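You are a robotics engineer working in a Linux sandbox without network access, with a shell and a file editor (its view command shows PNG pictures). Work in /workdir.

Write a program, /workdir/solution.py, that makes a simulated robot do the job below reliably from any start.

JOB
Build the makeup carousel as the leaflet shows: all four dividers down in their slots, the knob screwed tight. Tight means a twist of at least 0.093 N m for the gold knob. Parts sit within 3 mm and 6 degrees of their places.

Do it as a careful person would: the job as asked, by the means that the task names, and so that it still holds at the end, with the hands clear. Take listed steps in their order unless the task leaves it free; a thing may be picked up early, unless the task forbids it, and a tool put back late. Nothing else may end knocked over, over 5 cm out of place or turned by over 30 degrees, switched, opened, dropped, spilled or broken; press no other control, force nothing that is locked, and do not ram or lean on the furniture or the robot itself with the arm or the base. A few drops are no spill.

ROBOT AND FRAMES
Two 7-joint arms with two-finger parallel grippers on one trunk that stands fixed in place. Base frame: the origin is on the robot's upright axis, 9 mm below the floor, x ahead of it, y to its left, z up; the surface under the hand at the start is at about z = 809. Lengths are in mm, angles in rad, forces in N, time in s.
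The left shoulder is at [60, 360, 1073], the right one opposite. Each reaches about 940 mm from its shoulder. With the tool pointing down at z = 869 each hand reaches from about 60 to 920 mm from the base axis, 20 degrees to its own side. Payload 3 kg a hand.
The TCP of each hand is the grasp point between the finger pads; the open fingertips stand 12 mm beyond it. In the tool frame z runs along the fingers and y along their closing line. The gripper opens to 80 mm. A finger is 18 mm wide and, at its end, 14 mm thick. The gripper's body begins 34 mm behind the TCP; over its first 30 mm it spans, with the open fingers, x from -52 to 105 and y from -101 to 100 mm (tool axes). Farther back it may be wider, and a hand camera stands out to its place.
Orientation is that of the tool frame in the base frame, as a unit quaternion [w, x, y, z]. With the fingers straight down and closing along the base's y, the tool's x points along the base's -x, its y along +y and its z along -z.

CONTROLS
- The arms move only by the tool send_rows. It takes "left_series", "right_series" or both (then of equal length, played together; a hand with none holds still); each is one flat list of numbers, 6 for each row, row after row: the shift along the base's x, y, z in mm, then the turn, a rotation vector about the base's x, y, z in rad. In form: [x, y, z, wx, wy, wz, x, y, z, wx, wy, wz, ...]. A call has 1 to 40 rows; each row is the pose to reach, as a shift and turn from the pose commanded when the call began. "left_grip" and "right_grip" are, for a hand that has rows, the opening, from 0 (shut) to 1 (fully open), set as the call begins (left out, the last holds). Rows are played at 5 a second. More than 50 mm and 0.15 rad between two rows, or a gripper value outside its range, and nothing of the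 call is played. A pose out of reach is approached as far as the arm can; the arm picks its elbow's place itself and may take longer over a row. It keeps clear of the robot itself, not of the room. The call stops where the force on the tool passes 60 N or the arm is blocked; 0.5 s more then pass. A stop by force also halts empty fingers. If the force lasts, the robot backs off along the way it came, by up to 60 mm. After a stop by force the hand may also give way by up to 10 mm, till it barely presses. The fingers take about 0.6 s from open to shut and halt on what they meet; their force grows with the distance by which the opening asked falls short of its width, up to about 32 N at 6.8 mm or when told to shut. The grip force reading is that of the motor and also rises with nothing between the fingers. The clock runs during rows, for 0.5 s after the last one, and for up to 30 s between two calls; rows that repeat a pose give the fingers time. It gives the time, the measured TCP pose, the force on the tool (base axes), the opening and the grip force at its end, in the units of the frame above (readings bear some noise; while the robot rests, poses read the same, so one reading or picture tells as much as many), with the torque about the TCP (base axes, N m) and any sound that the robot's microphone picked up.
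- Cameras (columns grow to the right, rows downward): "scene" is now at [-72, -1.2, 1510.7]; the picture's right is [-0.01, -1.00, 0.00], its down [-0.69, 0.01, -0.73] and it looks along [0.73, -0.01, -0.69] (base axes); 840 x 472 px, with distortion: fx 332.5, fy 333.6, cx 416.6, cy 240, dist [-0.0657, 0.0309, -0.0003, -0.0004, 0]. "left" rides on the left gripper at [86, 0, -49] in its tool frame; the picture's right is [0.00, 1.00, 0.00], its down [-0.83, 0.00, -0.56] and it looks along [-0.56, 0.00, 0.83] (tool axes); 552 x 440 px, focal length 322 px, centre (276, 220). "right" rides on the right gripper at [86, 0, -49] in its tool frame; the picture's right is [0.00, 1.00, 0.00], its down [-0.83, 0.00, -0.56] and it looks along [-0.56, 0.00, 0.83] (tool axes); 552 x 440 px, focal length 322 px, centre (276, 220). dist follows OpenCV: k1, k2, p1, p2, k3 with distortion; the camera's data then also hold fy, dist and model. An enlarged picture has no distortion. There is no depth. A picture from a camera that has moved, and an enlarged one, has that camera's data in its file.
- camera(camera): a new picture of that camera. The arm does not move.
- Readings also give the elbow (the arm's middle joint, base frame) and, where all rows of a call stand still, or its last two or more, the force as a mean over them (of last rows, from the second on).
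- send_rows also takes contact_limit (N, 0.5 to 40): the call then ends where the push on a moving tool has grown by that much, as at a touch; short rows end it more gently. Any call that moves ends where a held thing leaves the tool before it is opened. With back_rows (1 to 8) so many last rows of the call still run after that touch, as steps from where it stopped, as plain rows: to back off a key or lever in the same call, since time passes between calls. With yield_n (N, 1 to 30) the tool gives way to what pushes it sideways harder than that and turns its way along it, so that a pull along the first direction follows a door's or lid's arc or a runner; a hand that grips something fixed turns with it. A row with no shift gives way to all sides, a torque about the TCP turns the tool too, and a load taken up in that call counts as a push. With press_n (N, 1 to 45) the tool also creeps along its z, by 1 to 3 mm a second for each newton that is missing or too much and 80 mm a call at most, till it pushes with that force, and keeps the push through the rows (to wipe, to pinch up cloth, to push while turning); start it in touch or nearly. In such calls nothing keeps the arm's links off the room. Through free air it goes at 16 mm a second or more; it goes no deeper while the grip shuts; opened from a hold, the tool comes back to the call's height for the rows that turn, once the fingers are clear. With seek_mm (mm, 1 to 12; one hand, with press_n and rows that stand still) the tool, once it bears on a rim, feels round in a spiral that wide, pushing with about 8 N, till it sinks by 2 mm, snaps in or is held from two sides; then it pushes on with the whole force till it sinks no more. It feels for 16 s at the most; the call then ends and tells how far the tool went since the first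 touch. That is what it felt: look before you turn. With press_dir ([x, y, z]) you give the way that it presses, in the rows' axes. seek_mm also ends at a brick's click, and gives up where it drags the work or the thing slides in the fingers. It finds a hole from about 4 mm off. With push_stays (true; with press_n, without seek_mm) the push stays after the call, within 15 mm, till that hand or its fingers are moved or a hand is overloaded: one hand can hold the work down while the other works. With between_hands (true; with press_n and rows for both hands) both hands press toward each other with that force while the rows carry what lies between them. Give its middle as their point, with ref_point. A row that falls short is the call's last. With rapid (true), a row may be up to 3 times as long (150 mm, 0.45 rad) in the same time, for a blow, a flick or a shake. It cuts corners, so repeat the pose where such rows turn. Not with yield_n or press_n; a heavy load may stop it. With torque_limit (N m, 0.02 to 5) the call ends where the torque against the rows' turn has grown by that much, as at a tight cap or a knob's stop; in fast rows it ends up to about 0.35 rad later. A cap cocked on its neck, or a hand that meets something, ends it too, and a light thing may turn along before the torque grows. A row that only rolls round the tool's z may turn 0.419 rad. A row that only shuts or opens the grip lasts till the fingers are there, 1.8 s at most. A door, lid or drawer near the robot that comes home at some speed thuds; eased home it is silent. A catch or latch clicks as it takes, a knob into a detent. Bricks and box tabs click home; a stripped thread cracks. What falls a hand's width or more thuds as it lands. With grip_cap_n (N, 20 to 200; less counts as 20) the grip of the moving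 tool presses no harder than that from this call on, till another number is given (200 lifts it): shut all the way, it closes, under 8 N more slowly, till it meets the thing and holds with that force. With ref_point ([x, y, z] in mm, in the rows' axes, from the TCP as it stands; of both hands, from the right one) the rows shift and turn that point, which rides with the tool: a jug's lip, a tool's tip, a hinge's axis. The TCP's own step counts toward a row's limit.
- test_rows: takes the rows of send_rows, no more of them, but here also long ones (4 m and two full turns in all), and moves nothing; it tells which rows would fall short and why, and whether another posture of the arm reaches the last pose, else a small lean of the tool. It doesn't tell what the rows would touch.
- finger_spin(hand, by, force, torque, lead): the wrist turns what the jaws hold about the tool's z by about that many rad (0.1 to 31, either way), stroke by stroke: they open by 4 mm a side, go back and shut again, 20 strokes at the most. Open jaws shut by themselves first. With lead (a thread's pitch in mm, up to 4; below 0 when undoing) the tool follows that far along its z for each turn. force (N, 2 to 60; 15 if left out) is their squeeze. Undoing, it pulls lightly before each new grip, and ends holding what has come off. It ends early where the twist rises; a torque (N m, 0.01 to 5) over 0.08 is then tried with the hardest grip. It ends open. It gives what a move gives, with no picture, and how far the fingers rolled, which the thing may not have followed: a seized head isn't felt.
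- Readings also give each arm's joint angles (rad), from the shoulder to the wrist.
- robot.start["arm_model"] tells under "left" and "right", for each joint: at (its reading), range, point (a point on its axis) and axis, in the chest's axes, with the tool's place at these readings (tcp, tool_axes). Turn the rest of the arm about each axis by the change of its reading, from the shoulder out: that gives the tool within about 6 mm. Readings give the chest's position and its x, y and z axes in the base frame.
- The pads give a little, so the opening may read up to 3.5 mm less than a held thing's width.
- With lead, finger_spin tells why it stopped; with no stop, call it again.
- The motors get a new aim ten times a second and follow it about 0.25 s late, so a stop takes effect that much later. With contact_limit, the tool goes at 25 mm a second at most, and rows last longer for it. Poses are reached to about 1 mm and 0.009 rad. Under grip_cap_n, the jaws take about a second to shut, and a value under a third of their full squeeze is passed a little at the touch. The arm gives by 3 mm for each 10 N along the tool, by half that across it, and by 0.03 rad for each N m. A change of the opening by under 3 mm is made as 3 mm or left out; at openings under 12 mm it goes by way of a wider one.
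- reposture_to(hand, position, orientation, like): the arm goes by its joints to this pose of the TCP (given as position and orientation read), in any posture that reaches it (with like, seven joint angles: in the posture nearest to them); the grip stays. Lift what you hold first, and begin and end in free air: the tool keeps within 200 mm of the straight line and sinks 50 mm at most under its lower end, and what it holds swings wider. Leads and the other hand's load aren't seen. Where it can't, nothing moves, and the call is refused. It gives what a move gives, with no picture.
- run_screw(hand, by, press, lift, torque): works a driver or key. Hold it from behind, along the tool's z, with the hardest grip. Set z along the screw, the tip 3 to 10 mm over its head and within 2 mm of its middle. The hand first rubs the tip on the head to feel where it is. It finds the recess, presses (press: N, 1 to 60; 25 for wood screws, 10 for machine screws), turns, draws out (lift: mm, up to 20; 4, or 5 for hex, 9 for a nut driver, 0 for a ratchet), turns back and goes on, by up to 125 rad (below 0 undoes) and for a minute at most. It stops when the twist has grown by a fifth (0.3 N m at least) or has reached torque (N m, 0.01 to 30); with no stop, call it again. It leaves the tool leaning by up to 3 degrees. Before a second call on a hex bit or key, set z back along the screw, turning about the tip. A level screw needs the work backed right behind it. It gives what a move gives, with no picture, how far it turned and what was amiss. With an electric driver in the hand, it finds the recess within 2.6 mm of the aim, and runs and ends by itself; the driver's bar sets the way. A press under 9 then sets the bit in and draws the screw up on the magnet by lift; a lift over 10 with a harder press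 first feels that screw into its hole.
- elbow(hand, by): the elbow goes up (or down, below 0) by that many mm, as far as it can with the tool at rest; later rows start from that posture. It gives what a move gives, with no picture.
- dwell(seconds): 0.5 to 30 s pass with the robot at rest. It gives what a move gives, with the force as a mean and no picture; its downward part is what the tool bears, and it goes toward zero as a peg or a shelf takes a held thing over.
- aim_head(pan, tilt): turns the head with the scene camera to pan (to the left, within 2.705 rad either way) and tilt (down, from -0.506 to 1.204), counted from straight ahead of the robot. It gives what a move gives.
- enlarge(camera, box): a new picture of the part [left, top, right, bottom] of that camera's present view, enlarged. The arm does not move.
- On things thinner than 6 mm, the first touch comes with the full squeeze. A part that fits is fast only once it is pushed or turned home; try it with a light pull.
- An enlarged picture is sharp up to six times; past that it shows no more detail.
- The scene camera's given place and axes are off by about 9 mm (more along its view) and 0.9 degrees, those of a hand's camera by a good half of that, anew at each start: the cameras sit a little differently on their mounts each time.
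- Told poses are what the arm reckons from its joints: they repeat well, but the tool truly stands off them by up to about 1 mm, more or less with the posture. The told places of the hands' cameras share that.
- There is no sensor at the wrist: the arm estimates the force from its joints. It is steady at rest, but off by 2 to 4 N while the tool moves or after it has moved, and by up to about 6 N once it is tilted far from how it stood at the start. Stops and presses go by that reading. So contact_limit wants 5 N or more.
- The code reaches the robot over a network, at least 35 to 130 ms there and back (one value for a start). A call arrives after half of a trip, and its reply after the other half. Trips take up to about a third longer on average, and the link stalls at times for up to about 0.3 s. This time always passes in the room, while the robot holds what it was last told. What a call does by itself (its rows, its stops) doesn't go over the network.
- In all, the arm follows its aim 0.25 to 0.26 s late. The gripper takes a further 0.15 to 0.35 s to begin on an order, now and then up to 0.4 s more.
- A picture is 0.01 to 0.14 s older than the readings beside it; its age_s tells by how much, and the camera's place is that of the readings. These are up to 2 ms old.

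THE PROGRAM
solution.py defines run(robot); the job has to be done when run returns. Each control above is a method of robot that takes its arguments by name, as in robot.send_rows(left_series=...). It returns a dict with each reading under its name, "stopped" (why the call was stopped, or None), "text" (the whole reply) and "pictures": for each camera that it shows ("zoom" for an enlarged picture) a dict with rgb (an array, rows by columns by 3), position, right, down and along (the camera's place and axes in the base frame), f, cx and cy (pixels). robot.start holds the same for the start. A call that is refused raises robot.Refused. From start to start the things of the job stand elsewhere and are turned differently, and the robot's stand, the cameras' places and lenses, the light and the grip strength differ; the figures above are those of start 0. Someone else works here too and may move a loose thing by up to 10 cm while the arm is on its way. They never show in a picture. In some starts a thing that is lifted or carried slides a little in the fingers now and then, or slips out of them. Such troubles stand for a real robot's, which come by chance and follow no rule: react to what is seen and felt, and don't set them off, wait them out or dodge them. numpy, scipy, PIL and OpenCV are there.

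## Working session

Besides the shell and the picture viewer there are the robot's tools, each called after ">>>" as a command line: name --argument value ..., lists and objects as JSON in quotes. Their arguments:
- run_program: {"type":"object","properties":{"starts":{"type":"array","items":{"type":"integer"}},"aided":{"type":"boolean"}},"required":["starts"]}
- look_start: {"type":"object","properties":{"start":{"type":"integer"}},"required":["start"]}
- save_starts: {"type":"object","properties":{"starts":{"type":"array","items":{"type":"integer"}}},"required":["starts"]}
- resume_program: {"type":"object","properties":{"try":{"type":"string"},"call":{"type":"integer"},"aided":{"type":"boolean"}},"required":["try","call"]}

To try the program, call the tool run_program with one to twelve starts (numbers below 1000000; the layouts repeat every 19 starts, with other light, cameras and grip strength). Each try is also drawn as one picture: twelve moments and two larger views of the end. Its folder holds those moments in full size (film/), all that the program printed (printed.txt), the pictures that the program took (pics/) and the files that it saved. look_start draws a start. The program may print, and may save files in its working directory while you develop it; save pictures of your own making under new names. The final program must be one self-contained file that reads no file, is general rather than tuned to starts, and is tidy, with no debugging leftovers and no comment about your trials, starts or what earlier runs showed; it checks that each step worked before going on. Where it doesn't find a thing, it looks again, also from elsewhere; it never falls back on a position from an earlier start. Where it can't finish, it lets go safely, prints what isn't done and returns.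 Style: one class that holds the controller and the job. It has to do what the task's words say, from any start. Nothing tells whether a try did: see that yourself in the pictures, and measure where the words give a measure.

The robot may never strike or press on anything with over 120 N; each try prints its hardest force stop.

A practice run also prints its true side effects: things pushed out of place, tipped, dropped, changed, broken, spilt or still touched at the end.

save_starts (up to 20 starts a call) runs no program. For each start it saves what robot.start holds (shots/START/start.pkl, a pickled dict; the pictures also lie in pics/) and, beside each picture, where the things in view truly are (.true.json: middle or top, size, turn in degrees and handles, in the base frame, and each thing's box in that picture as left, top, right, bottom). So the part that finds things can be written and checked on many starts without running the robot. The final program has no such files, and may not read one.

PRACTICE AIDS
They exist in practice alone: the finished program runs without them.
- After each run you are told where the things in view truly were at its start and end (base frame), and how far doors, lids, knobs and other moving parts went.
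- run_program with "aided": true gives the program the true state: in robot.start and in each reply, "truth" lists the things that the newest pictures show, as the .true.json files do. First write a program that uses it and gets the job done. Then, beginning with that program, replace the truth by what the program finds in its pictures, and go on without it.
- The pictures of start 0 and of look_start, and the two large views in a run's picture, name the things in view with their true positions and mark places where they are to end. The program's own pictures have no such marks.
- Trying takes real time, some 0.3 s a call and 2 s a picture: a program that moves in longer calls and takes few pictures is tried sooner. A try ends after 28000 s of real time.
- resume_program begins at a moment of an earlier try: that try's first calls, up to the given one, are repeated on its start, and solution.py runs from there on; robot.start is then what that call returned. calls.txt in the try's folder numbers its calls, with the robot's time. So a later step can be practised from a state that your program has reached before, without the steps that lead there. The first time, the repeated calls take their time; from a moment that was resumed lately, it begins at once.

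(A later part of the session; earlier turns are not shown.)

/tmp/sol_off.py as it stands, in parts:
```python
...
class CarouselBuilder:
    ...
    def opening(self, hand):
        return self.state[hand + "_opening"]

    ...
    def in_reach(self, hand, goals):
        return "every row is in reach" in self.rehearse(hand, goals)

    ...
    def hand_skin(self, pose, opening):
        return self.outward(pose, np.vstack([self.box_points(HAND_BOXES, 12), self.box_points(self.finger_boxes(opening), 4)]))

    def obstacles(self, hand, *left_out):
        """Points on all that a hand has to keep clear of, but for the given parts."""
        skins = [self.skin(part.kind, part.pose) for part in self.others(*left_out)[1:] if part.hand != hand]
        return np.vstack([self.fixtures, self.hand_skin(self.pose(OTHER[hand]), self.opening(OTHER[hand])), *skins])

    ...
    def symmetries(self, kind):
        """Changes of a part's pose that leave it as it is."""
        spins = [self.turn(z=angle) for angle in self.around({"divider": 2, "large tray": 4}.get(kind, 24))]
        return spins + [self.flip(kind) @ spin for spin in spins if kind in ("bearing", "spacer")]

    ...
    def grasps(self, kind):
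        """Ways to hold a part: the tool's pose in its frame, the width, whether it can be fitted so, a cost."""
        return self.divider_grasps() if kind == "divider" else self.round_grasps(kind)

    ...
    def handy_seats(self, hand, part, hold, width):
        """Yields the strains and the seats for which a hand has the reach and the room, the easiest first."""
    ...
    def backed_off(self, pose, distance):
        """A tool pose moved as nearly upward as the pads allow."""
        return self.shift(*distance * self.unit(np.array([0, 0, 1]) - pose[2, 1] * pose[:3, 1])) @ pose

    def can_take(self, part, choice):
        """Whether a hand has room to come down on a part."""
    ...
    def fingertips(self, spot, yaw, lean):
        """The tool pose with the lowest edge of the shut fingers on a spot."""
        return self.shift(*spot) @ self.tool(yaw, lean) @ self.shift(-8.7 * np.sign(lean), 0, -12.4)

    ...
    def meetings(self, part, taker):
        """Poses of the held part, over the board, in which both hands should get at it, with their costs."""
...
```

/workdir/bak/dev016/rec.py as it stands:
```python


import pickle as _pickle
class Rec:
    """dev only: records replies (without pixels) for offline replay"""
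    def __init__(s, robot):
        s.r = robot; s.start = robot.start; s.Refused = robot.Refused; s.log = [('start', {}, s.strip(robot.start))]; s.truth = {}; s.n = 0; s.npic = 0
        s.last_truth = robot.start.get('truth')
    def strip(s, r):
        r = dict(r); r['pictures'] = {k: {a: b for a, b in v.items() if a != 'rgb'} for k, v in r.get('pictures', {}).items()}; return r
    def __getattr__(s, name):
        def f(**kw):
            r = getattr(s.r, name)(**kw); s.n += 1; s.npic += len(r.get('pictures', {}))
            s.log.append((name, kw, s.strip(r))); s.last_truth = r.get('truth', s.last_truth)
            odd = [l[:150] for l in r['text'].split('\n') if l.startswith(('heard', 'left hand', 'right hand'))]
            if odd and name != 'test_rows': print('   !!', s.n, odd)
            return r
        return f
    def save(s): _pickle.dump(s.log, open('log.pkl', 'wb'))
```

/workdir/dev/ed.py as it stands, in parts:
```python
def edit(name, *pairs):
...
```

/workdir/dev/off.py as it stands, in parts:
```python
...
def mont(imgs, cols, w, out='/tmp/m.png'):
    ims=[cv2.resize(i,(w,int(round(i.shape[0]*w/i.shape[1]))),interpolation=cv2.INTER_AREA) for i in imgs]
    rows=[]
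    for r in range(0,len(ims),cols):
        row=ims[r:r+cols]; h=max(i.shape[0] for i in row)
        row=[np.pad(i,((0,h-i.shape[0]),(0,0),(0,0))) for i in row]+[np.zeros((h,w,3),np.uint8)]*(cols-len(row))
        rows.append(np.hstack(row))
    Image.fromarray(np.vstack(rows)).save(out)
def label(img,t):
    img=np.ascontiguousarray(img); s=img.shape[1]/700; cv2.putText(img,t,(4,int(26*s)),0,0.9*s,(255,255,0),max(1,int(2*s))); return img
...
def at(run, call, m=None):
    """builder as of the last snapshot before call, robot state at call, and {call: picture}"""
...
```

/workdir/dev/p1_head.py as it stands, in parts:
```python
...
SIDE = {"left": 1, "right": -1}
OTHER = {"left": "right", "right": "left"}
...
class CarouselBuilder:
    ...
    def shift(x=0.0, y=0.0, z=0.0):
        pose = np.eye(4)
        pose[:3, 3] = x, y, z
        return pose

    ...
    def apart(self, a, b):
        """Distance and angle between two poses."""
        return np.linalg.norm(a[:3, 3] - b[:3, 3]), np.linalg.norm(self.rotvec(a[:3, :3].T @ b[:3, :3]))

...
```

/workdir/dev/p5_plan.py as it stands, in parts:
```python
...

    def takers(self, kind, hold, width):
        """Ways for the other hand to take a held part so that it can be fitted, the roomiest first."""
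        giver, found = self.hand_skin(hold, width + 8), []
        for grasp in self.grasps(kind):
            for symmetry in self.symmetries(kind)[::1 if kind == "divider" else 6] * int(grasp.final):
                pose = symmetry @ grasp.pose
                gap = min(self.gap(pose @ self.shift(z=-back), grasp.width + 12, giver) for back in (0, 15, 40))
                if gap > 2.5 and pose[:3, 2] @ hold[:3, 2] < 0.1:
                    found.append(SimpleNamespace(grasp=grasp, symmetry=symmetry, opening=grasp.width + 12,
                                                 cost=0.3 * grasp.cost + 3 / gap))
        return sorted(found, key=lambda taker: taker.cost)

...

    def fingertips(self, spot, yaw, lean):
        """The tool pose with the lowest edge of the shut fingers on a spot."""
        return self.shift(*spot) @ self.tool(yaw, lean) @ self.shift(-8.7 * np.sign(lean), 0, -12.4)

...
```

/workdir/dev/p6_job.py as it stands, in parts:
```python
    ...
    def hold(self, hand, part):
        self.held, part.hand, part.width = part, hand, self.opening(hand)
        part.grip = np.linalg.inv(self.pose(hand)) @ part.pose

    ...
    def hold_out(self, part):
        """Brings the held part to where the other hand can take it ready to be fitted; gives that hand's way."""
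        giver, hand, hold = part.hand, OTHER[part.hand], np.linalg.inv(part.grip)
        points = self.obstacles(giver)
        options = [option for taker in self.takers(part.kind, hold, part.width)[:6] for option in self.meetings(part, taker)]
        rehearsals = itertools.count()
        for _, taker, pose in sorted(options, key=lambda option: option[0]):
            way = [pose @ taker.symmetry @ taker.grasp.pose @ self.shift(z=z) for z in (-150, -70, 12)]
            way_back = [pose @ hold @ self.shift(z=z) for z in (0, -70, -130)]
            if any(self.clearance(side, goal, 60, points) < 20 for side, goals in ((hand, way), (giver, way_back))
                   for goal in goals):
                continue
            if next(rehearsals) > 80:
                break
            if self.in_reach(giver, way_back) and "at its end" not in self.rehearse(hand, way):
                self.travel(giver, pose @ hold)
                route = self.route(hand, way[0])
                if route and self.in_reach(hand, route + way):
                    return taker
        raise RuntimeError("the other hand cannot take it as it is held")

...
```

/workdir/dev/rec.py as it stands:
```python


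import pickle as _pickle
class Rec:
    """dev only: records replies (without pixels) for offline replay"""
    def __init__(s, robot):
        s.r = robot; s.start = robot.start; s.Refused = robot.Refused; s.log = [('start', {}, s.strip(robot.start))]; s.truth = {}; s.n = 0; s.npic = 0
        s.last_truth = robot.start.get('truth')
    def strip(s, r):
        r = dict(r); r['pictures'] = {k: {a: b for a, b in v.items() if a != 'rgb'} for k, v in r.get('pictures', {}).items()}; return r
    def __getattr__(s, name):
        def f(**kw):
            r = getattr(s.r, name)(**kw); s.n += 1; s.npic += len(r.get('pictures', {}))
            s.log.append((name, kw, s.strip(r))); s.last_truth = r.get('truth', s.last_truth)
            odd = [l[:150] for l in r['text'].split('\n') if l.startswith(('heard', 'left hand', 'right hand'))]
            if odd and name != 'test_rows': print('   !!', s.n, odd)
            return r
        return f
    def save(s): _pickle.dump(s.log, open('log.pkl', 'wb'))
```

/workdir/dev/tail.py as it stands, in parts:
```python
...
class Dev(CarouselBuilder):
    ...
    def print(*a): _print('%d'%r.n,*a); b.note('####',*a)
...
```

```bash
cd /workdir; cat dev/p3_arm.py
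```

```text
    # ---------------------------------------------------------------- arms

    def call(self, control, **arguments):
        """Runs a control that moves the robot; tells why it stopped early, if it did."""
        reply = getattr(self.robot, control)(**arguments)
        self.state.update(reply)
        part = self.held
        if part:
            part.pose = self.pose(part.hand) @ part.grip
            if "left the tool" in (reply["stopped"] or "") or self.opening(part.hand) < 0.72 * part.width - 0.5:
                self.held, part.hand, part.seen = None, None, False
                raise RuntimeError("it slipped out of the fingers")
        return reply["stopped"]

    def pose(self, hand):
        w, x, y, z = self.state[hand + "_orientation"]
        return self.shift(*self.state[hand + "_position"]) @ self.turn(*Rotation.from_quat([x, y, z, w]).as_rotvec())

    def opening(self, hand):
        return self.state[hand + "_opening"]

    @staticmethod
    def shoulder(hand):
        return np.multiply(SHOULDER, (1, SIDE[hand], 1))

    @staticmethod
    def nearer_hand(point):
        return "left" if point[1] > 0 else "right"

    def slack_yaw(self, hand, point):
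        """The tool's yaw at a point with the last joint in the middle of its range."""
        x, y, _ = point - self.shoulder(hand)
        return np.arctan2(y, x) - SIDE[hand] * PI / 4

    def forearm(self, hand, pose):
        """Points along the forearm, from the wrist on, with the tool at a pose."""
        flange = self.outward(pose, (0, 0, -WRIST_BACK))
        back = self.shoulder(hand) + (0, 0, 100) - flange
        wrist = flange + WRIST_OFFSET * self.unit(back - (back @ pose[:3, 2]) * pose[:3, 2])
        bend = np.sqrt(max(0, (ARM_LENGTH + 8) ** 2 - np.sum((self.shoulder(hand) - wrist) ** 2)))
        return wrist + np.outer((0, 70, 140, 210), self.unit(self.shoulder(hand) + (0, 0, 0.8 * bend) - wrist))

    def strain(self, hand, pose):
        """How awkward a pose is for an arm; from 1 on it is out of reach."""
        stretch = np.linalg.norm(self.forearm(hand, pose)[0] - self.shoulder(hand))
        twist = self.unfold(hand, pose)[5] - self.slack_yaw(hand, pose[:3, 3])
        return max((stretch / ARM_LENGTH) ** 16, (twist / 2.45) ** 6)

    def unfold(self, hand, pose):
        """A tool pose as place, swing and yaw; the yaw is the one that the last joint's range holds."""
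        upright, slack = pose @ self.turn(y=PI), self.slack_yaw(hand, pose[:3, 3])
        swing = self.rotvec(self.swing(upright[:3, 2]))
        return np.r_[pose[:3, 3], swing[:2], slack + self.wrap(self.yaw(upright) - slack)]

    def fold(self, values):
        return self.shift(*values[:3]) @ self.turn(*values[3:5]) @ self.tool(values[5])

    def leg(self, hand, start, goal, step, turn=None):
        """Poses from after a start to a goal, a step and a turn apart at most."""
        a, b = self.unfold(hand, start), self.unfold(hand, goal)
        turning = np.linalg.norm((b - a)[3:5]) + abs(b - a)[5]
        count = max(np.linalg.norm((b - a)[:3]) / step, turning / (turn or min(0.13, step / 100)))
        return [self.fold(values) for values in np.linspace(a, b, int(count) + 2)[1:]]

    def rows(self, hand, poses):
        now, rows = self.pose(hand), [np.zeros(6)]
        for pose in poses:
            turn = self.rotvec(pose[:3, :3] @ now[:3, :3].T)
            turn = min(turn, turn - 2 * PI * self.unit(turn), key=lambda way: np.linalg.norm(way - rows[-1][3:]))
            rows.append(np.r_[(pose - now)[:3, 3], turn])
        return np.ravel(rows[1:]).tolist()

    def rehearse(self, hand, goals):
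        """What the robot says to a hand going through these poses."""
        poses = [pose for a, b in zip([self.pose(hand), *goals], goals) for pose in self.leg(hand, a, b, 300, 0.7)]
        return self.robot.test_rows(**{hand + "_series": self.rows(hand, poses)})["text"]

    def in_reach(self, hand, goals):
        return "every row is in reach" in self.rehearse(hand, goals)

    def follow(self, goals, step=35.0, **options):
        """Moves the hands through their lists of goals; tells why it stopped early, if it did."""
        return self.play({hand: [pose for a, b in zip([self.pose(hand), *poses], poses)
                                 for pose in [*self.leg(hand, a, b, step), b]]
                          for hand, poses in goals.items()}, **options)

    def play(self, paths, **options):
        """Sends the hands' poses as rows."""
        count = max(map(len, paths.values()))
        for chunk in np.array_split(np.arange(count), 1 + count // 40):
            series = {hand + "_series": self.rows(hand, [path[min(i, len(path) - 1)] for i in chunk])
                      for hand, path in paths.items()}
            stopped = self.call("send_rows", **series, **options)
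            if stopped:
                return stopped
        return None

    def move(self, hand, *goals, step=35.0):
        stopped = self.follow({hand: goals}, min(step, 25.0) if self.held else step)
        if np.any(np.greater(self.apart(self.pose(hand), goals[-1]), (7, 0.07))):
            raise RuntimeError(f"the {hand} hand did not get there: {stopped or 'out of reach'}")

    def settle(self, hand, goal):
        """Brings a hand to a pose nearby as exactly as it goes."""
        for _ in range(3):
            if np.any(np.greater(self.apart(self.pose(hand), goal), (0.6, 0.008))):
                self.move(hand, goal, step=8)

    def feel(self, hand, goal, force=9, step=4.0):
        """Goes slowly toward a pose till the hand meets something; tells how far short it ended."""
        self.follow({hand: [goal]}, step, contact_limit=force)
        return self.apart(self.pose(hand), goal)[0]

    def set_opening(self, hand, opening):
        self.call("send_rows", **{hand + "_series": [0.0] * 6, hand + "_grip": float(min(opening / 80, 1))})

    # ---------------------------------------------------------------- room to move

    def others(self, *left_out):
        """The board and the parts whose places are known, but for the given ones."""
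        return [self.board, *[part for part in self.parts if part.seen and not any(part is out for out in left_out)]]

    def ground(self, point):
        """Height of the board, or of the counter, under a point."""
        on_board = np.all(abs(self.inward(self.board.pose, point)[:2]) < np.multiply(BOARD[:2], self.scale))
        return self.board.pose[2, 3] - (0 if on_board else BOARD[2] * self.scale)

    def hand_skin(self, pose, opening):
        return self.outward(pose, np.vstack([self.box_points(HAND_BOXES, 12), self.box_points(self.finger_boxes(opening), 4)]))

    def obstacles(self, hand, *left_out):
        """Points on all that a hand has to keep clear of, but for the given parts."""
        skins = [self.skin(part.kind, part.pose) for part in self.others(*left_out)[1:] if part.hand != hand]
        return np.vstack([self.fixtures, self.hand_skin(self.pose(OTHER[hand]), self.opening(OTHER[hand])), *skins])

    def gap(self, pose, opening, points):
        """Room between points and a hand at a pose, up to 30; the hand's body wants more than its fingers."""
        local = self.inward(pose, points)
        local = local[(abs(local - (27, 0, -130)) < (110, 135, 175)).all(1)]
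        return min(self.box_distance(self.finger_boxes(opening), local[local[:, 2] > -65]).min(initial=30),
                   self.box_distance(HAND_BOXES, local[local[:, 2] < 0]).min(initial=33) - 3)

    def clearance(self, hand, pose, opening, points):
        """Room round a hand and its forearm at a pose; only the fingers may come down to the ground."""
        forearm, ground = self.forearm(hand, pose), self.board.pose[2, 3]
        return min(self.gap(pose, opening, points), cdist(forearm, points).min() - ARM_RADIUS,
                   forearm[0, 2] - ARM_RADIUS - 20 - ground,
                   self.outward(pose, self.box_points(HAND_BOXES, 999))[:, 2].min() - 3 - ground)

    def route(self, hand, goal, margin=10):
        """The lowest way on which a hand and its load get over a goal, or None."""
        start, points = self.pose(hand), self.obstacles(hand)
        load = self.box_points(self.finger_boxes(self.opening(hand)), 999)
        if self.held and self.held.hand == hand:
            load = np.vstack([load, self.skin(self.held.kind, self.held.grip)[::3]])
        tree = cKDTree(points)

        def free(pose):
            carried = self.outward(pose, load)
            return (carried[:, 2].min() > self.board.pose[2, 3] + margin
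                    and tree.query(carried, distance_upper_bound=margin)[0].min() > margin
                    and self.clearance(hand, pose, self.opening(hand), points) > margin)

        for height in np.arange(min(start[2, 3], goal[2, 3]), self.board.pose[2, 3] + 400, 15):
            way = [self.shift(z=max(0, height - pose[2, 3])) @ pose for pose in (start, goal)]
            if free(way[0]) and all(free(pose) for pose in self.leg(hand, *way, 18)[::-1]):
                return way
        return None

    def waiting(self, hand):
        return self.apart(self.pose(hand), self.lookout(hand))[0] < 10

    def ease(self, hand, pose, joints):
        """Brings an arm at a pose in free air near to the given joint angles, if it finds a way."""
        if abs(np.subtract(self.state[hand + "_joint angles"], joints)).max() > 0.5:
            x, y, z, w = Rotation.from_matrix(pose[:3, :3]).as_quat().tolist()
            with contextlib.suppress(self.robot.Refused):
                self.call("reposture_to", hand=hand, position=pose[:3, 3].tolist(), orientation=[w, x, y, z], like=joints)

    def set_out(self, hand):
        """Takes a waiting hand straight ahead, so that its elbow comes over the shoulder and not round it."""
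        ahead = self.lookout(hand, 640, 350, 1130, 0.6, 0)
        way = self.route(hand, ahead) if self.waiting(hand) else None
        if way:
            self.follow({hand: [*way, ahead]})
            self.ease(hand, ahead, ARM_AHEAD)

    def travel(self, hand, goal):
        """Moves a hand to a pose that it can come down on from above."""
        self.set_out(hand)
        way = self.route(hand, goal)
        if way is None:
            raise RuntimeError(f"the {hand} hand has no free way there")
        self.move(hand, *way, goal)

    def park(self, hand):
        """Takes an empty hand to where it waits, in an easy posture."""
        lookout = self.lookout(hand)
        if not self.waiting(hand):
            self.follow({hand: [*(self.route(hand, lookout) or [self.shift(z=150) @ self.pose(hand)]), lookout]})
        if self.opening(hand) < 70:
            self.set_opening(hand, 80)
        self.ease(hand, lookout, self.rest_joints[hand])
```

```bash
cd /workdir/dev; mkdir -p ../bak/dev023; cp p?_*.py ../bak/dev023/; cat ed.py; cat > /tmp/e1.py <<'EOF'
from ed import edit
edit('p5',
 ('    def takers(self', '    def fingertips('),
'''    def fittings(self, hand, part):
        """The grasps by which a part can be fitted, each with the effort that it takes a hand."""
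        return [(grasp, next(self.handy_seats(hand, part, grasp.pose, grasp.width), [3])[0])
                for grasp in self.grasps(part.kind) if grasp.final]

    def takers(self, kind, hold, width, fittings):
        """Ways for the other hand to take a held part so that it can be fitted, the best first."""
        giver, found = self.hand_skin(hold, width + 8), []
        for (grasp, effort), symmetry in itertools.product(fittings, self.symmetries(kind)[::1 if kind == "divider" else 6]):
            pose = symmetry @ grasp.pose
            gap = min(self.gap(pose @ self.shift(z=-back), grasp.width + 12, giver) for back in (0, 15, 40))
            if gap > 2.5 and pose[:3, 2] @ hold[:3, 2] < 0.1:
                found.append(SimpleNamespace(grasp=grasp, symmetry=symmetry, opening=grasp.width + 12,
                                             cost=0.3 * grasp.cost + effort + 3 / gap))
        return sorted(found, key=lambda taker: taker.cost)

    def choices(self, hand, part, grasp, extra):
        """The ways within a hand's reach to take a part by one grasp, with their costs."""
        found = []
        for symmetry in self.symmetries(part.kind):
            pose = part.pose @ symmetry @ grasp.pose
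            strain = max(self.strain(hand, self.backed_off(pose, z)) for z in (0, 60)) if pose[2, 2] < -0.55 else 1
            if strain < 1:
                repeats = sum(np.all(np.less(self.apart(tried, pose), (8, 0.3))) for tried in part.tried)
                found += [SimpleNamespace(hand=hand, grasp=grasp, symmetry=symmetry, opening=grasp.width + play,
                                          margin=margin, cost=extra + grasp.cost + strain + 0.4 * repeats + price)
                          for play, margin, price in ((16, 5, 0), (7, 1.5, 0.7))]
        return found

    def choose(self, part):
        """The best way, if any, to take a part: ready to be fitted, else to be handed over, else to be put elsewhere."""
        fittings = {hand: self.fittings(hand, part) for hand in SIDE}
        interim = [(hand, grasp) for hand in SIDE for grasp in self.grasps(part.kind) if not grasp.final]
        to_fit = ((hand, grasp, effort) for hand in SIDE for grasp, effort in fittings[hand])
        to_pass = ((hand, grasp, taker.cost) for hand, grasp in interim
                   for taker in self.takers(part.kind, grasp.pose, grasp.width, fittings[OTHER[hand]])[:1])
        to_move = ((hand, grasp, 0) for hand, grasp in interim)
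        for plans in (to_fit, to_pass, to_move):
            choices = [choice for hand, grasp, extra in plans for choice in self.choices(hand, part, grasp, extra)]
            for choice in sorted(choices, key=lambda choice: choice.cost):
                pose = part.pose @ choice.symmetry @ choice.grasp.pose
                if self.can_take(part, choice) and self.in_reach(choice.hand, [self.backed_off(pose, 60), pose]):
                    return choice
        return None

''')
edit('p6',
'''        points = self.obstacles(giver)
        options = [option for taker in self.takers(part.kind, hold, part.width)[:6] for option in self.meetings(part, taker)]
''',
'''        points, takers = self.obstacles(giver), self.takers(part.kind, hold, part.width, self.fittings(hand, part))
        options = [option for taker in takers[:6] for option in self.meetings(part, taker)]
''')
EOF
PYTHONPATH=. python3 /tmp/e1.py; grep -n "takers\|def fingertips\|choices(" p?_*.py *.py | sort -u | head -20
```

```text
def edit(name, *pairs):
    import glob
    p=glob.glob(f'/workdir/dev/{name}*.py')[0]; s=open(p).read()
    for old,new in zip(pairs[::2],pairs[1::2]):
        if isinstance(old,tuple):
            a=s.index(old[0]); e=s.index(old[1],a) if old[1] else len(s); s=s[:a]+new+s[e:]
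        else:
            assert s.count(old)==1,(s.count(old),old); s=s.replace(old,new)
    open(p,'w').write(s)
p5_plan.py:102:    def choices(self, hand, part, grasp, extra):
p5_plan.py:121:                   for taker in self.takers(part.kind, grasp.pose, grasp.width, fittings[OTHER[hand]])[:1])
p5_plan.py:124:            choices = [choice for hand, grasp, extra in plans for choice in self.choices(hand, part, grasp, extra)]
p5_plan.py:131:    def fingertips(self, spot, yaw, lean):
p5_plan.py:91:    def takers(self, kind, hold, width, fittings):
p6_job.py:66:        points, takers = self.obstacles(giver), self.takers(part.kind, hold, part.width, self.fittings(hand, part))
p6_job.py:67:        options = [option for taker in takers[:6] for option in self.meetings(part, taker)]
t4.py:6:    T=b.takers(part.kind,ch.grasp.pose,ch.grasp.width); print(run,hand,'planned',len(T),[round(3/(t.cost-.3*t.grasp.cost),1) for t in T[:6]],'w',round(ch.grasp.width,1),ch.grasp.pose[:3,3].round(1),ch.grasp.pose[:3,2].round(2))
t4.py:8:    hold=np.linalg.inv(part.grip); T=b.takers(part.kind,hold,part.width); print('  actual',len(T),[round(3/(t.cost-.3*t.grasp.cost),1) for t in T[:6]],part.width,hold[:3,3].round(1),hold[:3,2].round(2),[len(b.meetings(part,t)) for t in T[:6]])
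```

```bash
cd /workdir/dev; cat > /tmp/e2.py <<'EOF'
from ed import edit
edit('p5', "            if gap > 2.5 and pose[:3, 2] @ hold[:3, 2] < 0.1:", "            if effort < 1 and gap > 2.5 and pose[:3, 2] @ hold[:3, 2] < 0.1:")
EOF
PYTHONPATH=. python3 /tmp/e2.py; cat fault.py; cat mk.sh; cat lg.sh; grep -n "sit well" -B12 -A3 p4_find.py | head -60
```

```text
# dev only: practise the recoveries by letting parts fall on the way
import random as _random
class Faulty(Dev):
    def move(s,hand,*goals,step=35.0):
        p=s.held
        if not hasattr(s,'rng'): s.rng=_random.Random(int(s.robot.start['left_position'][0]*10)+SEED); s.dropped=[]
        if p and p.hand==hand and p.kind in KINDS and step>30 and not any(p is q for q in s.dropped) and s.apart(s.pose(hand),goals[-1])[0]>40 and s.rng.random()<CHANCE:
            s.dropped.append(p); path=[q for a,b in zip([s.pose(hand),*goals],goals) for q in s.leg(hand,a,b,25)]
            k=s.rng.randrange(len(path)); s.play({hand:path[:k+1]}); s.note('DROP',p.kind,s.inward(s.board.pose,p.pose[:3,3])); s.set_opening(hand,p.width+10)
            s.held=p.hand=None; p.seen=False; raise RuntimeError('let fall for practice')
        super().move(hand,*goals,step=step)
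    def add(s,part):
        if part.kind==UNTIL: raise RuntimeError('practice ends')
        super().add(part)
Dev=Faulty
#!/bin/sh
cd /workdir; if [ "$1" = final ]; then cat dev/p[1-9]_*.py > solution.py; else cat dev/p[1-9]_*.py dev/rec.py dev/tail.py $1 > solution.py; fi; python3 -m py_compile solution.py && wc -l solution.py
#!/bin/bash
# short view of a log
grep "False\|####\|DROP\|NONE\|final False\|STOP\|hunt.*True" /workdir/runs/$1/log.txt | grep -v "inspect\|take_stock" | cut -c1-${2:-150}
224-            part.pose = self.fit(kind, level, pictures, (3, 3, 0.3, 0, 0, 0.03), self.others(part), first=1.5)
225-        if part is self.tray:
226-            part.pose = self.fit_ribs(part.pose, pictures, ())
227-
228-    def measure_grip(self, part, pictures):
229-        """Measures how a part sits in the fingers, between which it may have slid or pivoted."""
230-        pads, guesses = self.pose(part.hand), [part.pose]
231-        for angles, count in (([0], 1), (np.linspace(-0.6, 0.6, 17), 3)):
232-            pivoted = [pads @ self.turn(y=angle) @ part.grip for angle in angles]
233-            guesses += self.search(part.kind, pivoted, (15, 0, 15), pictures, 1.5, count, cover=(), axes=pads)
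234-        freedom = (2, 0.3, 2, 0.01, 0.04, 0.01)
235-        if not self.confirm(part, guesses, pictures, freedom, least=0.5, trust=0.15, frame=pads, first=2.5):
236:            raise RuntimeError("it does not sit well in the fingers")
237-        outside = [picture for picture in pictures if picture.camera != part.hand]
238-        part.pose = self.fit(part.kind, part.pose, outside, (1, 1, 1, 0, 0, 0), self.others(part), first=2.5)
239-        part.grip = np.linalg.inv(pads) @ part.pose
```

```bash
cd /workdir/dev; cat sh.sh; sh sh.sh 023_start15 255 270 | cut -c1-220; echo ----; sh sh.sh 023_start13 408 424 | cut -c1-260
```

```text
#!/bin/bash
# sh.sh RUN from to
awk -F/ -v a=$2 -v b=$3 '$1>=a && $1<=b' /workdir/runs/$1/log.txt | grep -v "reposture\|find_stack.*True 0.[789]\|confirm inspect" | sed 's/^\([0-9]*\)\/[0-9]* [0-9]*s */\1 /' | cut -c1-125
267 confirm measure_grip divider False 0.48 3 
267 #### divider: it does not sit well in the fingers
269 feel short 3.74 [-1.3, -2.0, -0.2] STOP
----
412 feel short 0.47 [0.3, -3.2, -2.4] 
413 feel short 0.64 [0.2, -2.7, -1.5] 
414 feel short 2.1 [-1.0, -3.2, 2.0] 
420 ####    !! 420 ['left hand out of reach, approached as far as the arm can: row 12 (row 12: joint 5, 6 at its end (1 is at
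```

```bash
cd /workdir/runs; ls 023_start15/pics | awk -F_ '{print $1}' | uniq | tr '\n' ' ' | cut -c1-900; echo; grep -n "^2[3-6][0-9]/" 023_start15/log.txt | cut -c1-170 | tail -22; grep "^420/" 023_start13/log.txt | cut -c1-500; sed -n '414,424p' 023_start13/calls.txt | cut -c1-200; cat ../dev/off.py
```

```text
000 001 002 004 005 007 008 011 012 014 015 018 019 020 021 026 028 034 036 039 040 041 042 043 044 051 057 058 062 063 064 074 075 076 077 078 079 080 081 082 089 095 096 100 101 102 114 115 116 117 119 120 121 122 123 129 135 136 145 146 147 148 149 150 154 156 158 164 175 176 177 182 183 195 196 202 203 204 219 220 221 222 223 224 225 227 228 233 238 239 248 249 250 251 252 253 257 259 261 266 277 278 279 284 285 297 298 301 302 303 312 313 314 315 316 317 323 333 334 335 341 342 353 354 359 360 361 374 375 376 377 379 380 381 382 383 388 393 394 398 399 400 418 419 420 421 422 423 424 426 427 432 437 438 446 447 448 449 450 451 455 457 459 464 474 475 476 481 482 493 494 498 499 500 511 512 513 514 515 516 521 532 533 534 538 539 549 550 555 556 557 567 568 569 570 571 572 578 583 584 585 586 587 588 592 593 594 606 607 608 

71:233/99 446s   confirm sight divider True 0.9 1 err [-0.3, -0.0, 0.5] tilt 89/90
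72:235/99 451s   feel short 0.35 [1.7, -1.2, 1.4] 
73:245/102 462s   confirm measure_grip divider True 0.76 3 err [-0.3, -0.6, 0.5] tilt 52/51
74:245/102 462s   grip [-12.09, 0.79, 10.82] d [-1.08, 0.92, 0.11] [-0.15, 0.88, -0.09] 57.6
75:250/104 473s   confirm sight divider True 0.75 2 err [-0.4, -0.9, 0.2] tilt 51/51
76:254/104 479s   feel short 1.03 [-2.7, -1.8, -1.0] 
77:260/104 498s    reposture_to None
78:262/106 498s   confirm find_stack large tray True 0.85 2 err [1.4, -1.6, -0.9] tilt 0/0
79:267/109 508s   confirm find_stack large tray True 0.79 3 err [0.3, -0.3, -0.9] tilt 0/0
80:267/109 508s   confirm measure_grip divider False 0.48 3 
81:267/109 508s #### divider: it does not sit well in the fingers
82:269/109 523s   feel short 3.74 [-1.3, -2.0, -0.2] STOP
420/160 823s ####    !! 420 ['left hand out of reach, approached as far as the arm can: row 12 (row 12: joint 5, 6 at its end (1 is at the shoulder); short by 31.0 mm and 0.052 rad']
414 813.3 s send_rows
415 813.6 s test_rows
416 819.0 s send_rows
417 820.1 s send_rows
418 821.3 s send_rows
419 822.7 s send_rows
420 826.5 s send_rows
421 827.9 s send_rows
422 832.9 s reposture_to
423 832.9 s enlarge
424 833.0 s enlarge
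"""offline helpers: load a run's log with pictures"""
import pickle, glob, os, sys, numpy as np, cv2
from types import SimpleNamespace
from PIL import Image
def module(parts=None):
    parts = parts or sorted(glob.glob('/workdir/dev/p[0-9]*_*.py'))
    src = ''.join(open(p).read() for p in parts)
    open('/tmp/sol_off.py','w').write(src)
    import importlib.util
    spec = importlib.util.spec_from_file_location('sol_off','/tmp/sol_off.py'); m = importlib.util.module_from_spec(spec); spec.loader.exec_module(m); return m
def load(run):
    d = run if os.path.isdir(run) else '/workdir/runs/'+run
    log = pickle.load(open(d+'/log.pkl','rb'))
    files = sorted(glob.glob(d+'/pics/*.png'), key=lambda f:int(os.path.basename(f).split('_')[0]))
    first = [f for f in files if os.path.basename(f).startswith('000_')]; rest = [f for f in files if f not in first]
    for k,v in log[0][2]['pictures'].items():
        f=[f for f in first if k in os.path.basename(f)]
        if f: v['rgb'] = np.array(Image.open(f[0]).convert('RGB'))
    i=0
    for name,kw,r in log[1:]:
        for k,v in r.get('pictures',{}).items():
            v['rgb'] = np.array(Image.open(rest[i]).convert('RGB')); v['file']=rest[i]; i+=1
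    return log
def pictures(m, log, b=None):
    b = b or m.CarouselBuilder(SimpleNamespace(start=log[0][2]))
    ps = [b.picture(h, log[0][2]['pictures'][h]) for h in m.SIDE]
    for name,kw,r in log[1:]:
        if name in ('camera','enlarge'):
            v = list(r['pictures'].values())[0]; p=b.picture(kw['camera'], v); p.truth=r.get('truth'); p.file=v['file']; ps.append(p)
        elif name!='test_rows': b.state.update(r)
    return b, ps
def draw(b, pic, items, k=1, img=None):
    img = cv2.resize(pic.rgb, None, fx=k, fy=k, interpolation=cv2.INTER_CUBIC) if img is None else img
    for kind,pose,*c in items:
        pts,_,sk = b.appearance(kind,pose,pic,c[1] if len(c)>1 else None)
        for u,v in (b.project(pic,pts)+.5)*k-.5:
            if abs(u)<1e4 and abs(v)<1e4: cv2.circle(img,(int(u*16),int(v*16)),14,c[0] if c else (0,255,0),-1,cv2.LINE_AA,4)
    return img
def mont(imgs, cols, w, out='/tmp/m.png'):
    ims=[cv2.resize(i,(w,int(round(i.shape[0]*w/i.shape[1]))),interpolation=cv2.INTER_AREA) for i in imgs]
    rows=[]
    for r in range(0,len(ims),cols):
        row=ims[r:r+cols]; h=max(i.shape[0] for i in row)
        row=[np.pad(i,((0,h-i.shape[0]),(0,0),(0,0))) for i in row]+[np.zeros((h,w,3),np.uint8)]*(cols-len(row))
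        rows.append(np.hstack(row))
    Image.fromarray(np.vstack(rows)).save(out)
def label(img,t):
    img=np.ascontiguousarray(img); s=img.shape[1]/700; cv2.putText(img,t,(4,int(26*s)),0,0.9*s,(255,255,0),max(1,int(2*s))); return img
NAMES={'carousel foot':'foot','steel bearing':'bearing','large carousel tray':'large tray','gold spacer':'spacer','small carousel tray':'small tray','pink lipstick plate':'plate','pink divider':'divider','gold knob':'knob'}
DATA=(0,1,5,6,7,8,10,12,14,16,17)
def dataset(m,s):
    run=f'013_start{s}' if s else '012_start0'
    log=load(run); b=m.CarouselBuilder(SimpleNamespace(start=log[0][2]))
    b.camera_error,b.mount=pickle.load(open('/workdir/dev/cal.pkl','rb'))[run]
    b,ps=pictures(m,log,b); T=[]
    for t in log[0][2]['truth']:
        if t['name']=='carousel foot': sc=(t['size'][2]/163.6+t['size'][0]/115)/2
    for t in log[0][2]['truth']:
        if t['name'] in NAMES:
            k=NAMES[t['name']]; T.append((k,b.shift(*t['centre'])@b.turn(z=np.radians(t['yaw']))@b.turn(x=np.pi*(t['tilt']>150))@b.shift(z=-m.HEIGHT.get(k,44)*sc/2)))
    B=[t for n,kw,r in log for t in (r.get('truth') or []) if 'work board' in t['name']][0]
    return b,ps,T,sc,B
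def dataset2(m,s):
    b,ps,T,sc,B=dataset(m,s); b.board,b.scale,b.tint=pickle.load(open('/workdir/dev/board.pkl','rb'))[s]; return b,ps,T
class Stub:
    Refused=type('Refused',(Exception,),{})
    def __init__(s,start): s.start=start
    def test_rows(s,**k): return {'text':'every row is in reach'}
def at(run, call, m=None):
    """builder as of the last snapshot before call, robot state at call, and {call: picture}"""
    m=m or module(); log=load(run); st=pickle.load(open(f'/workdir/runs/{run}/states.pkl','rb'))
    b=m.CarouselBuilder(Stub(log[0][2])); vars(b).update(pickle.loads(st[max([k for k in st if k<=call] or [min(st)])])); P={}
    for i,(name,kw,r) in enumerate(log[:call+1]):
        if r.get('truth'): b.truth=r['truth']
        if name in ('camera','enlarge'): P[i]=b.picture(kw['camera'],list(r['pictures'].values())[0])
        elif name!='test_rows' and i: b.state.update(r)
    return m,b,P
```

```bash
cd /workdir/dev; cat > /tmp/v.py <<'EOF'
from off import *
m,b,P=at('023_start15',266)
ks=[k for k in P if k>=247]; print(ks,[P[k].camera for k in ks])
mont([label(P[k].rgb.copy(),f'{k} {P[k].camera}') for k in ks],4,400)
print([ (t['centre'],t['yaw'],t['tilt']) for t in b.truth if 'divider' in t['name']])
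for h in m.SIDE: print(h,b.pose(h).round(2),b.opening(h))
EOF
PYTHONPATH=. python3 /tmp/v.py
```

```text
Traceback (most recent call last):
  File "/tmp/v.py", line 1, in <module>
    from off import *
  File "/workdir/dev/off.py", line 2, in <module>
    import pickle, glob, os, sys, numpy as np, cv2
ModuleNotFoundError: No module named 'cv2'
```

View /tmp/m.png

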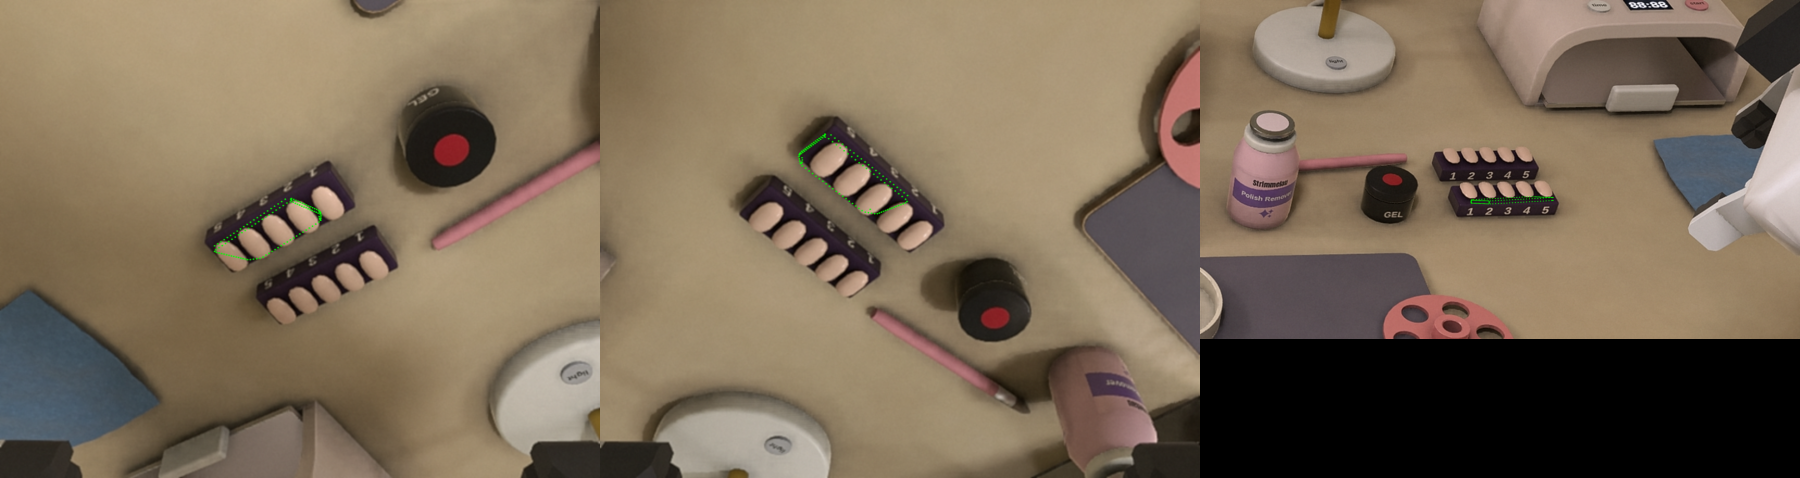

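```bash
cd /workdir/dev; cat > py <<'EOF'
#!/bin/sh
cd /workdir/dev; PYTHONPATH=/workdir/dev:$PYTHONPATH python3 "$@"
EOF
chmod +x py; ./py /tmp/v.py
```

```text
[249, 250, 261, 262, 265, 266] ['left', 'right', 'scene', 'left', 'scene', 'left']
[([660.0, -62.0, 858.0], -150.0, 0), ([677.0, -5.0, 918.0], -58.0, 0), ([715.0, 303.0, 832.0], -90.0, 0), ([762.0, 304.0, 832.0], -90.0, 0)]
left [[-5.4000e-01  7.8000e-01  3.0000e-01  4.1050e+02]
 [ 6.9000e-01  6.2000e-01 -3.7000e-01  3.9260e+02]
 [-4.8000e-01  0.0000e+00 -8.8000e-01  1.1353e+03]
 [ 0.0000e+00  0.0000e+00  0.0000e+00  1.0000e+00]] 79.6
right [[-5.100e-01  8.500e-01  1.500e-01  6.693e+02]
 [ 8.100e-01  5.300e-01 -2.400e-01  7.900e+00]
 [-2.900e-01  0.000e+00 -9.600e-01  9.377e+02]
 [ 0.000e+00  0.000e+00  0.000e+00  1.000e+00]] 2.0
```

View /tmp/m.png

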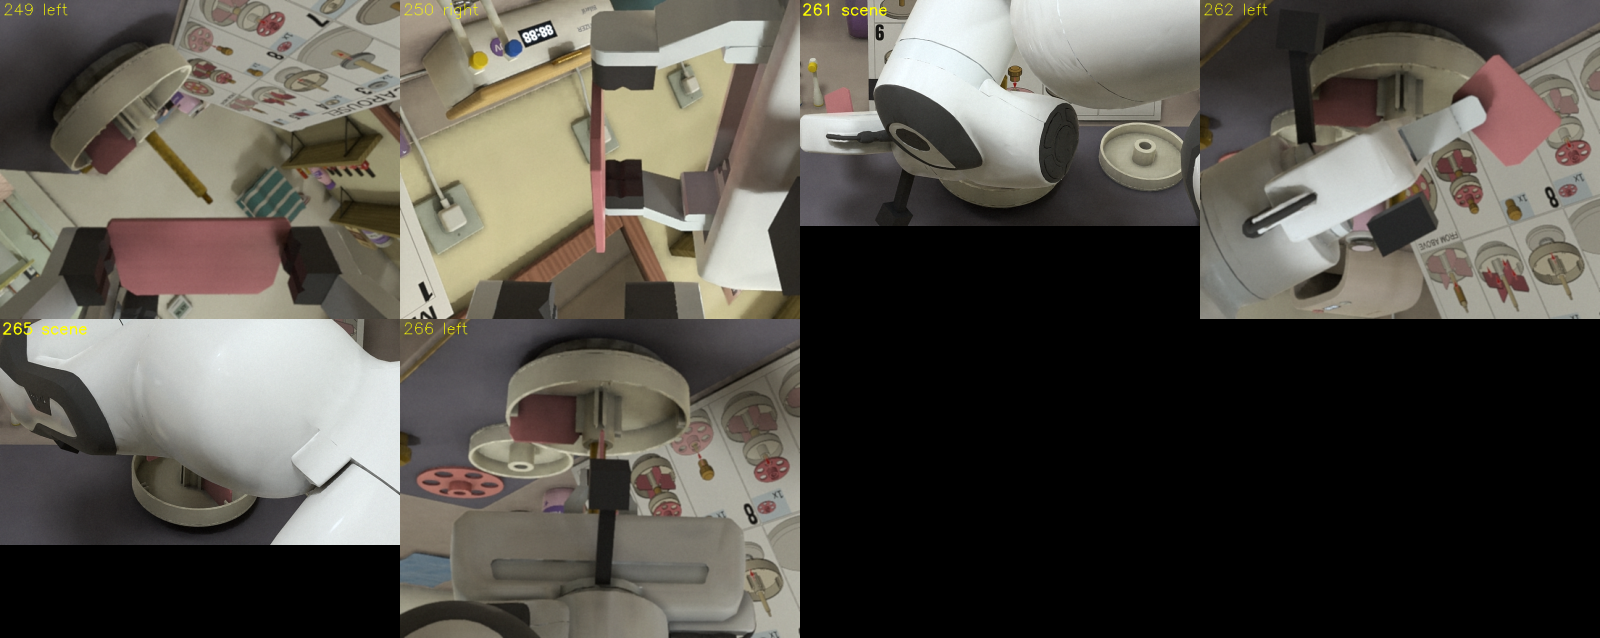

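```bash
cd /workdir/dev; sh mk.sh; cat tail.py | head -70
```

```text
1723 solution.py


import time as _time, traceback as _tb
_N={'carousel foot':'foot','steel bearing':'bearing','large carousel tray':'large tray','gold spacer':'spacer','small carousel tray':'small tray','pink lipstick plate':'plate','pink divider':'divider','gold knob':'knob'}
class Dev(CarouselBuilder):
    LOG=[]
    def note(s,*a): s.LOG.append('%d/%d %.0fs '%(s.robot.n,s.robot.npic,s.state['clock'])+' '.join(str(np.round(x,2).tolist()) if isinstance(x,(float,np.ndarray,np.floating)) else str(x) for x in a))
    def err(s,part):
        T=[t for t in s.robot.last_truth or [] if _N.get(t['name'])==part.kind]
        if not T: return ''
        m=s.middle(part.kind,part.pose); t=min(T,key=lambda t:np.linalg.norm(m-t['centre']))
        return 'err %s tilt %.0f/%s'%((m-t['centre']).round(1).tolist(),np.degrees(np.arccos(min(1,part.pose[2,2]))),t['tilt'])
    def best_fit(s,*a,**k):
        r=super().best_fit(*a,**k); s.last=r[0]; return r
    def confirm(s,part,g,pics,*a,**k):
        import sys; r=super().confirm(part,g,pics,*a,**k); who=sys._getframe(1).f_code.co_name
        if who!='take_stock' or not r or s.last<0.68: s.note('  confirm',who,part.kind,r,float(s.last),len(pics),s.err(part) if r else '')
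        return r
    def feel(s,hand,goal,**k):
        r=super().feel(hand,goal,**k); s.note('  feel short',r,s.state[hand+'_force'],'STOP' if s.state['stopped'] else ''); return r
    def choose(s,part):
        t=_time.time(); c=super().choose(part)
        if c is None: s.note('choose NONE',part.kind,s.inward(s.board.pose,s.middle(part.kind,part.pose)),part.pose[2,:3],s.err(part)); return
        u=s.unfold(c.hand,part.pose@c.symmetry@c.grasp.pose)
        s.note('choose',part.kind,c.hand,'final',c.grasp.final,'cost',c.cost,'open',c.opening,u,'cpu',_time.time()-t); return c
    def measure_grip(s,part,p):
        g=part.grip; super().measure_grip(part,p); m=s.middle(part.kind,part.grip)
        s.note('  grip',m,'d',m-s.middle(part.kind,g),np.degrees(s.rotvec(part.grip@np.linalg.inv(g))),s.opening(part.hand))
    def call(s,control,**k):
        r=super().call(control,**k)
        if control!='send_rows' or (r and 'contact_limit' not in k): s.note('  ',control,r)
        return r
    def centre_on(s,h,k):
        r=super().centre_on(h,k); s.note('  left',r); return r
    def inspect(s,part,p):
        r=super().inspect(part,p); S=s.seats(part.kind); q=min(S,key=lambda q:s.apart(q,part.pose)[0]); s.note('inspect',part.kind,r,s.inward(q,part.pose[:3,3])); return r
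    def gauge(s,*a,**k):
        super().gauge(*a,**k); s.note('gauge',s.scale*100,s.foot.pose[:3,3],s.err(s.foot))
    def take_stock(s):
        t=_time.time(); r=super().take_stock(); s.snap(); return r
    def hunt(s,part,p):
        t=_time.process_time(); s.snap(); super().hunt(part,p); s.note('hunted cpu',_time.process_time()-t); s.snap()
    def snap(s):
        d={k:v for k,v in vars(s).items() if k not in('robot','shapes','state')}; s.robot.states[s.robot.n]=_pickle.dumps(d)
_print=print
def run(robot):
    global print
    r=Rec(robot); r.states={}; b=Dev(r); b.LOG=[]; t=_time.process_time()
    def print(*a): _print('%d'%r.n,*a); b.note('####',*a)
    try: b.build()
    except Exception: _print(_tb.format_exc()[-900:])
    finally:
        r.save(); open('log.txt','w').write('\n'.join(b.LOG)+'\n'); _pickle.dump(r.states,open('states.pkl','wb')); T=max([x[2]['truth'] for x in r.log if x[2].get('truth')][-4:] or [[]],key=len); _print([(t['name'],t['tilt']) for t in T if t['name'] in _N and t['tilt']>2],'cpu',round(_time.process_time()-t),'pics',r.npic)
```

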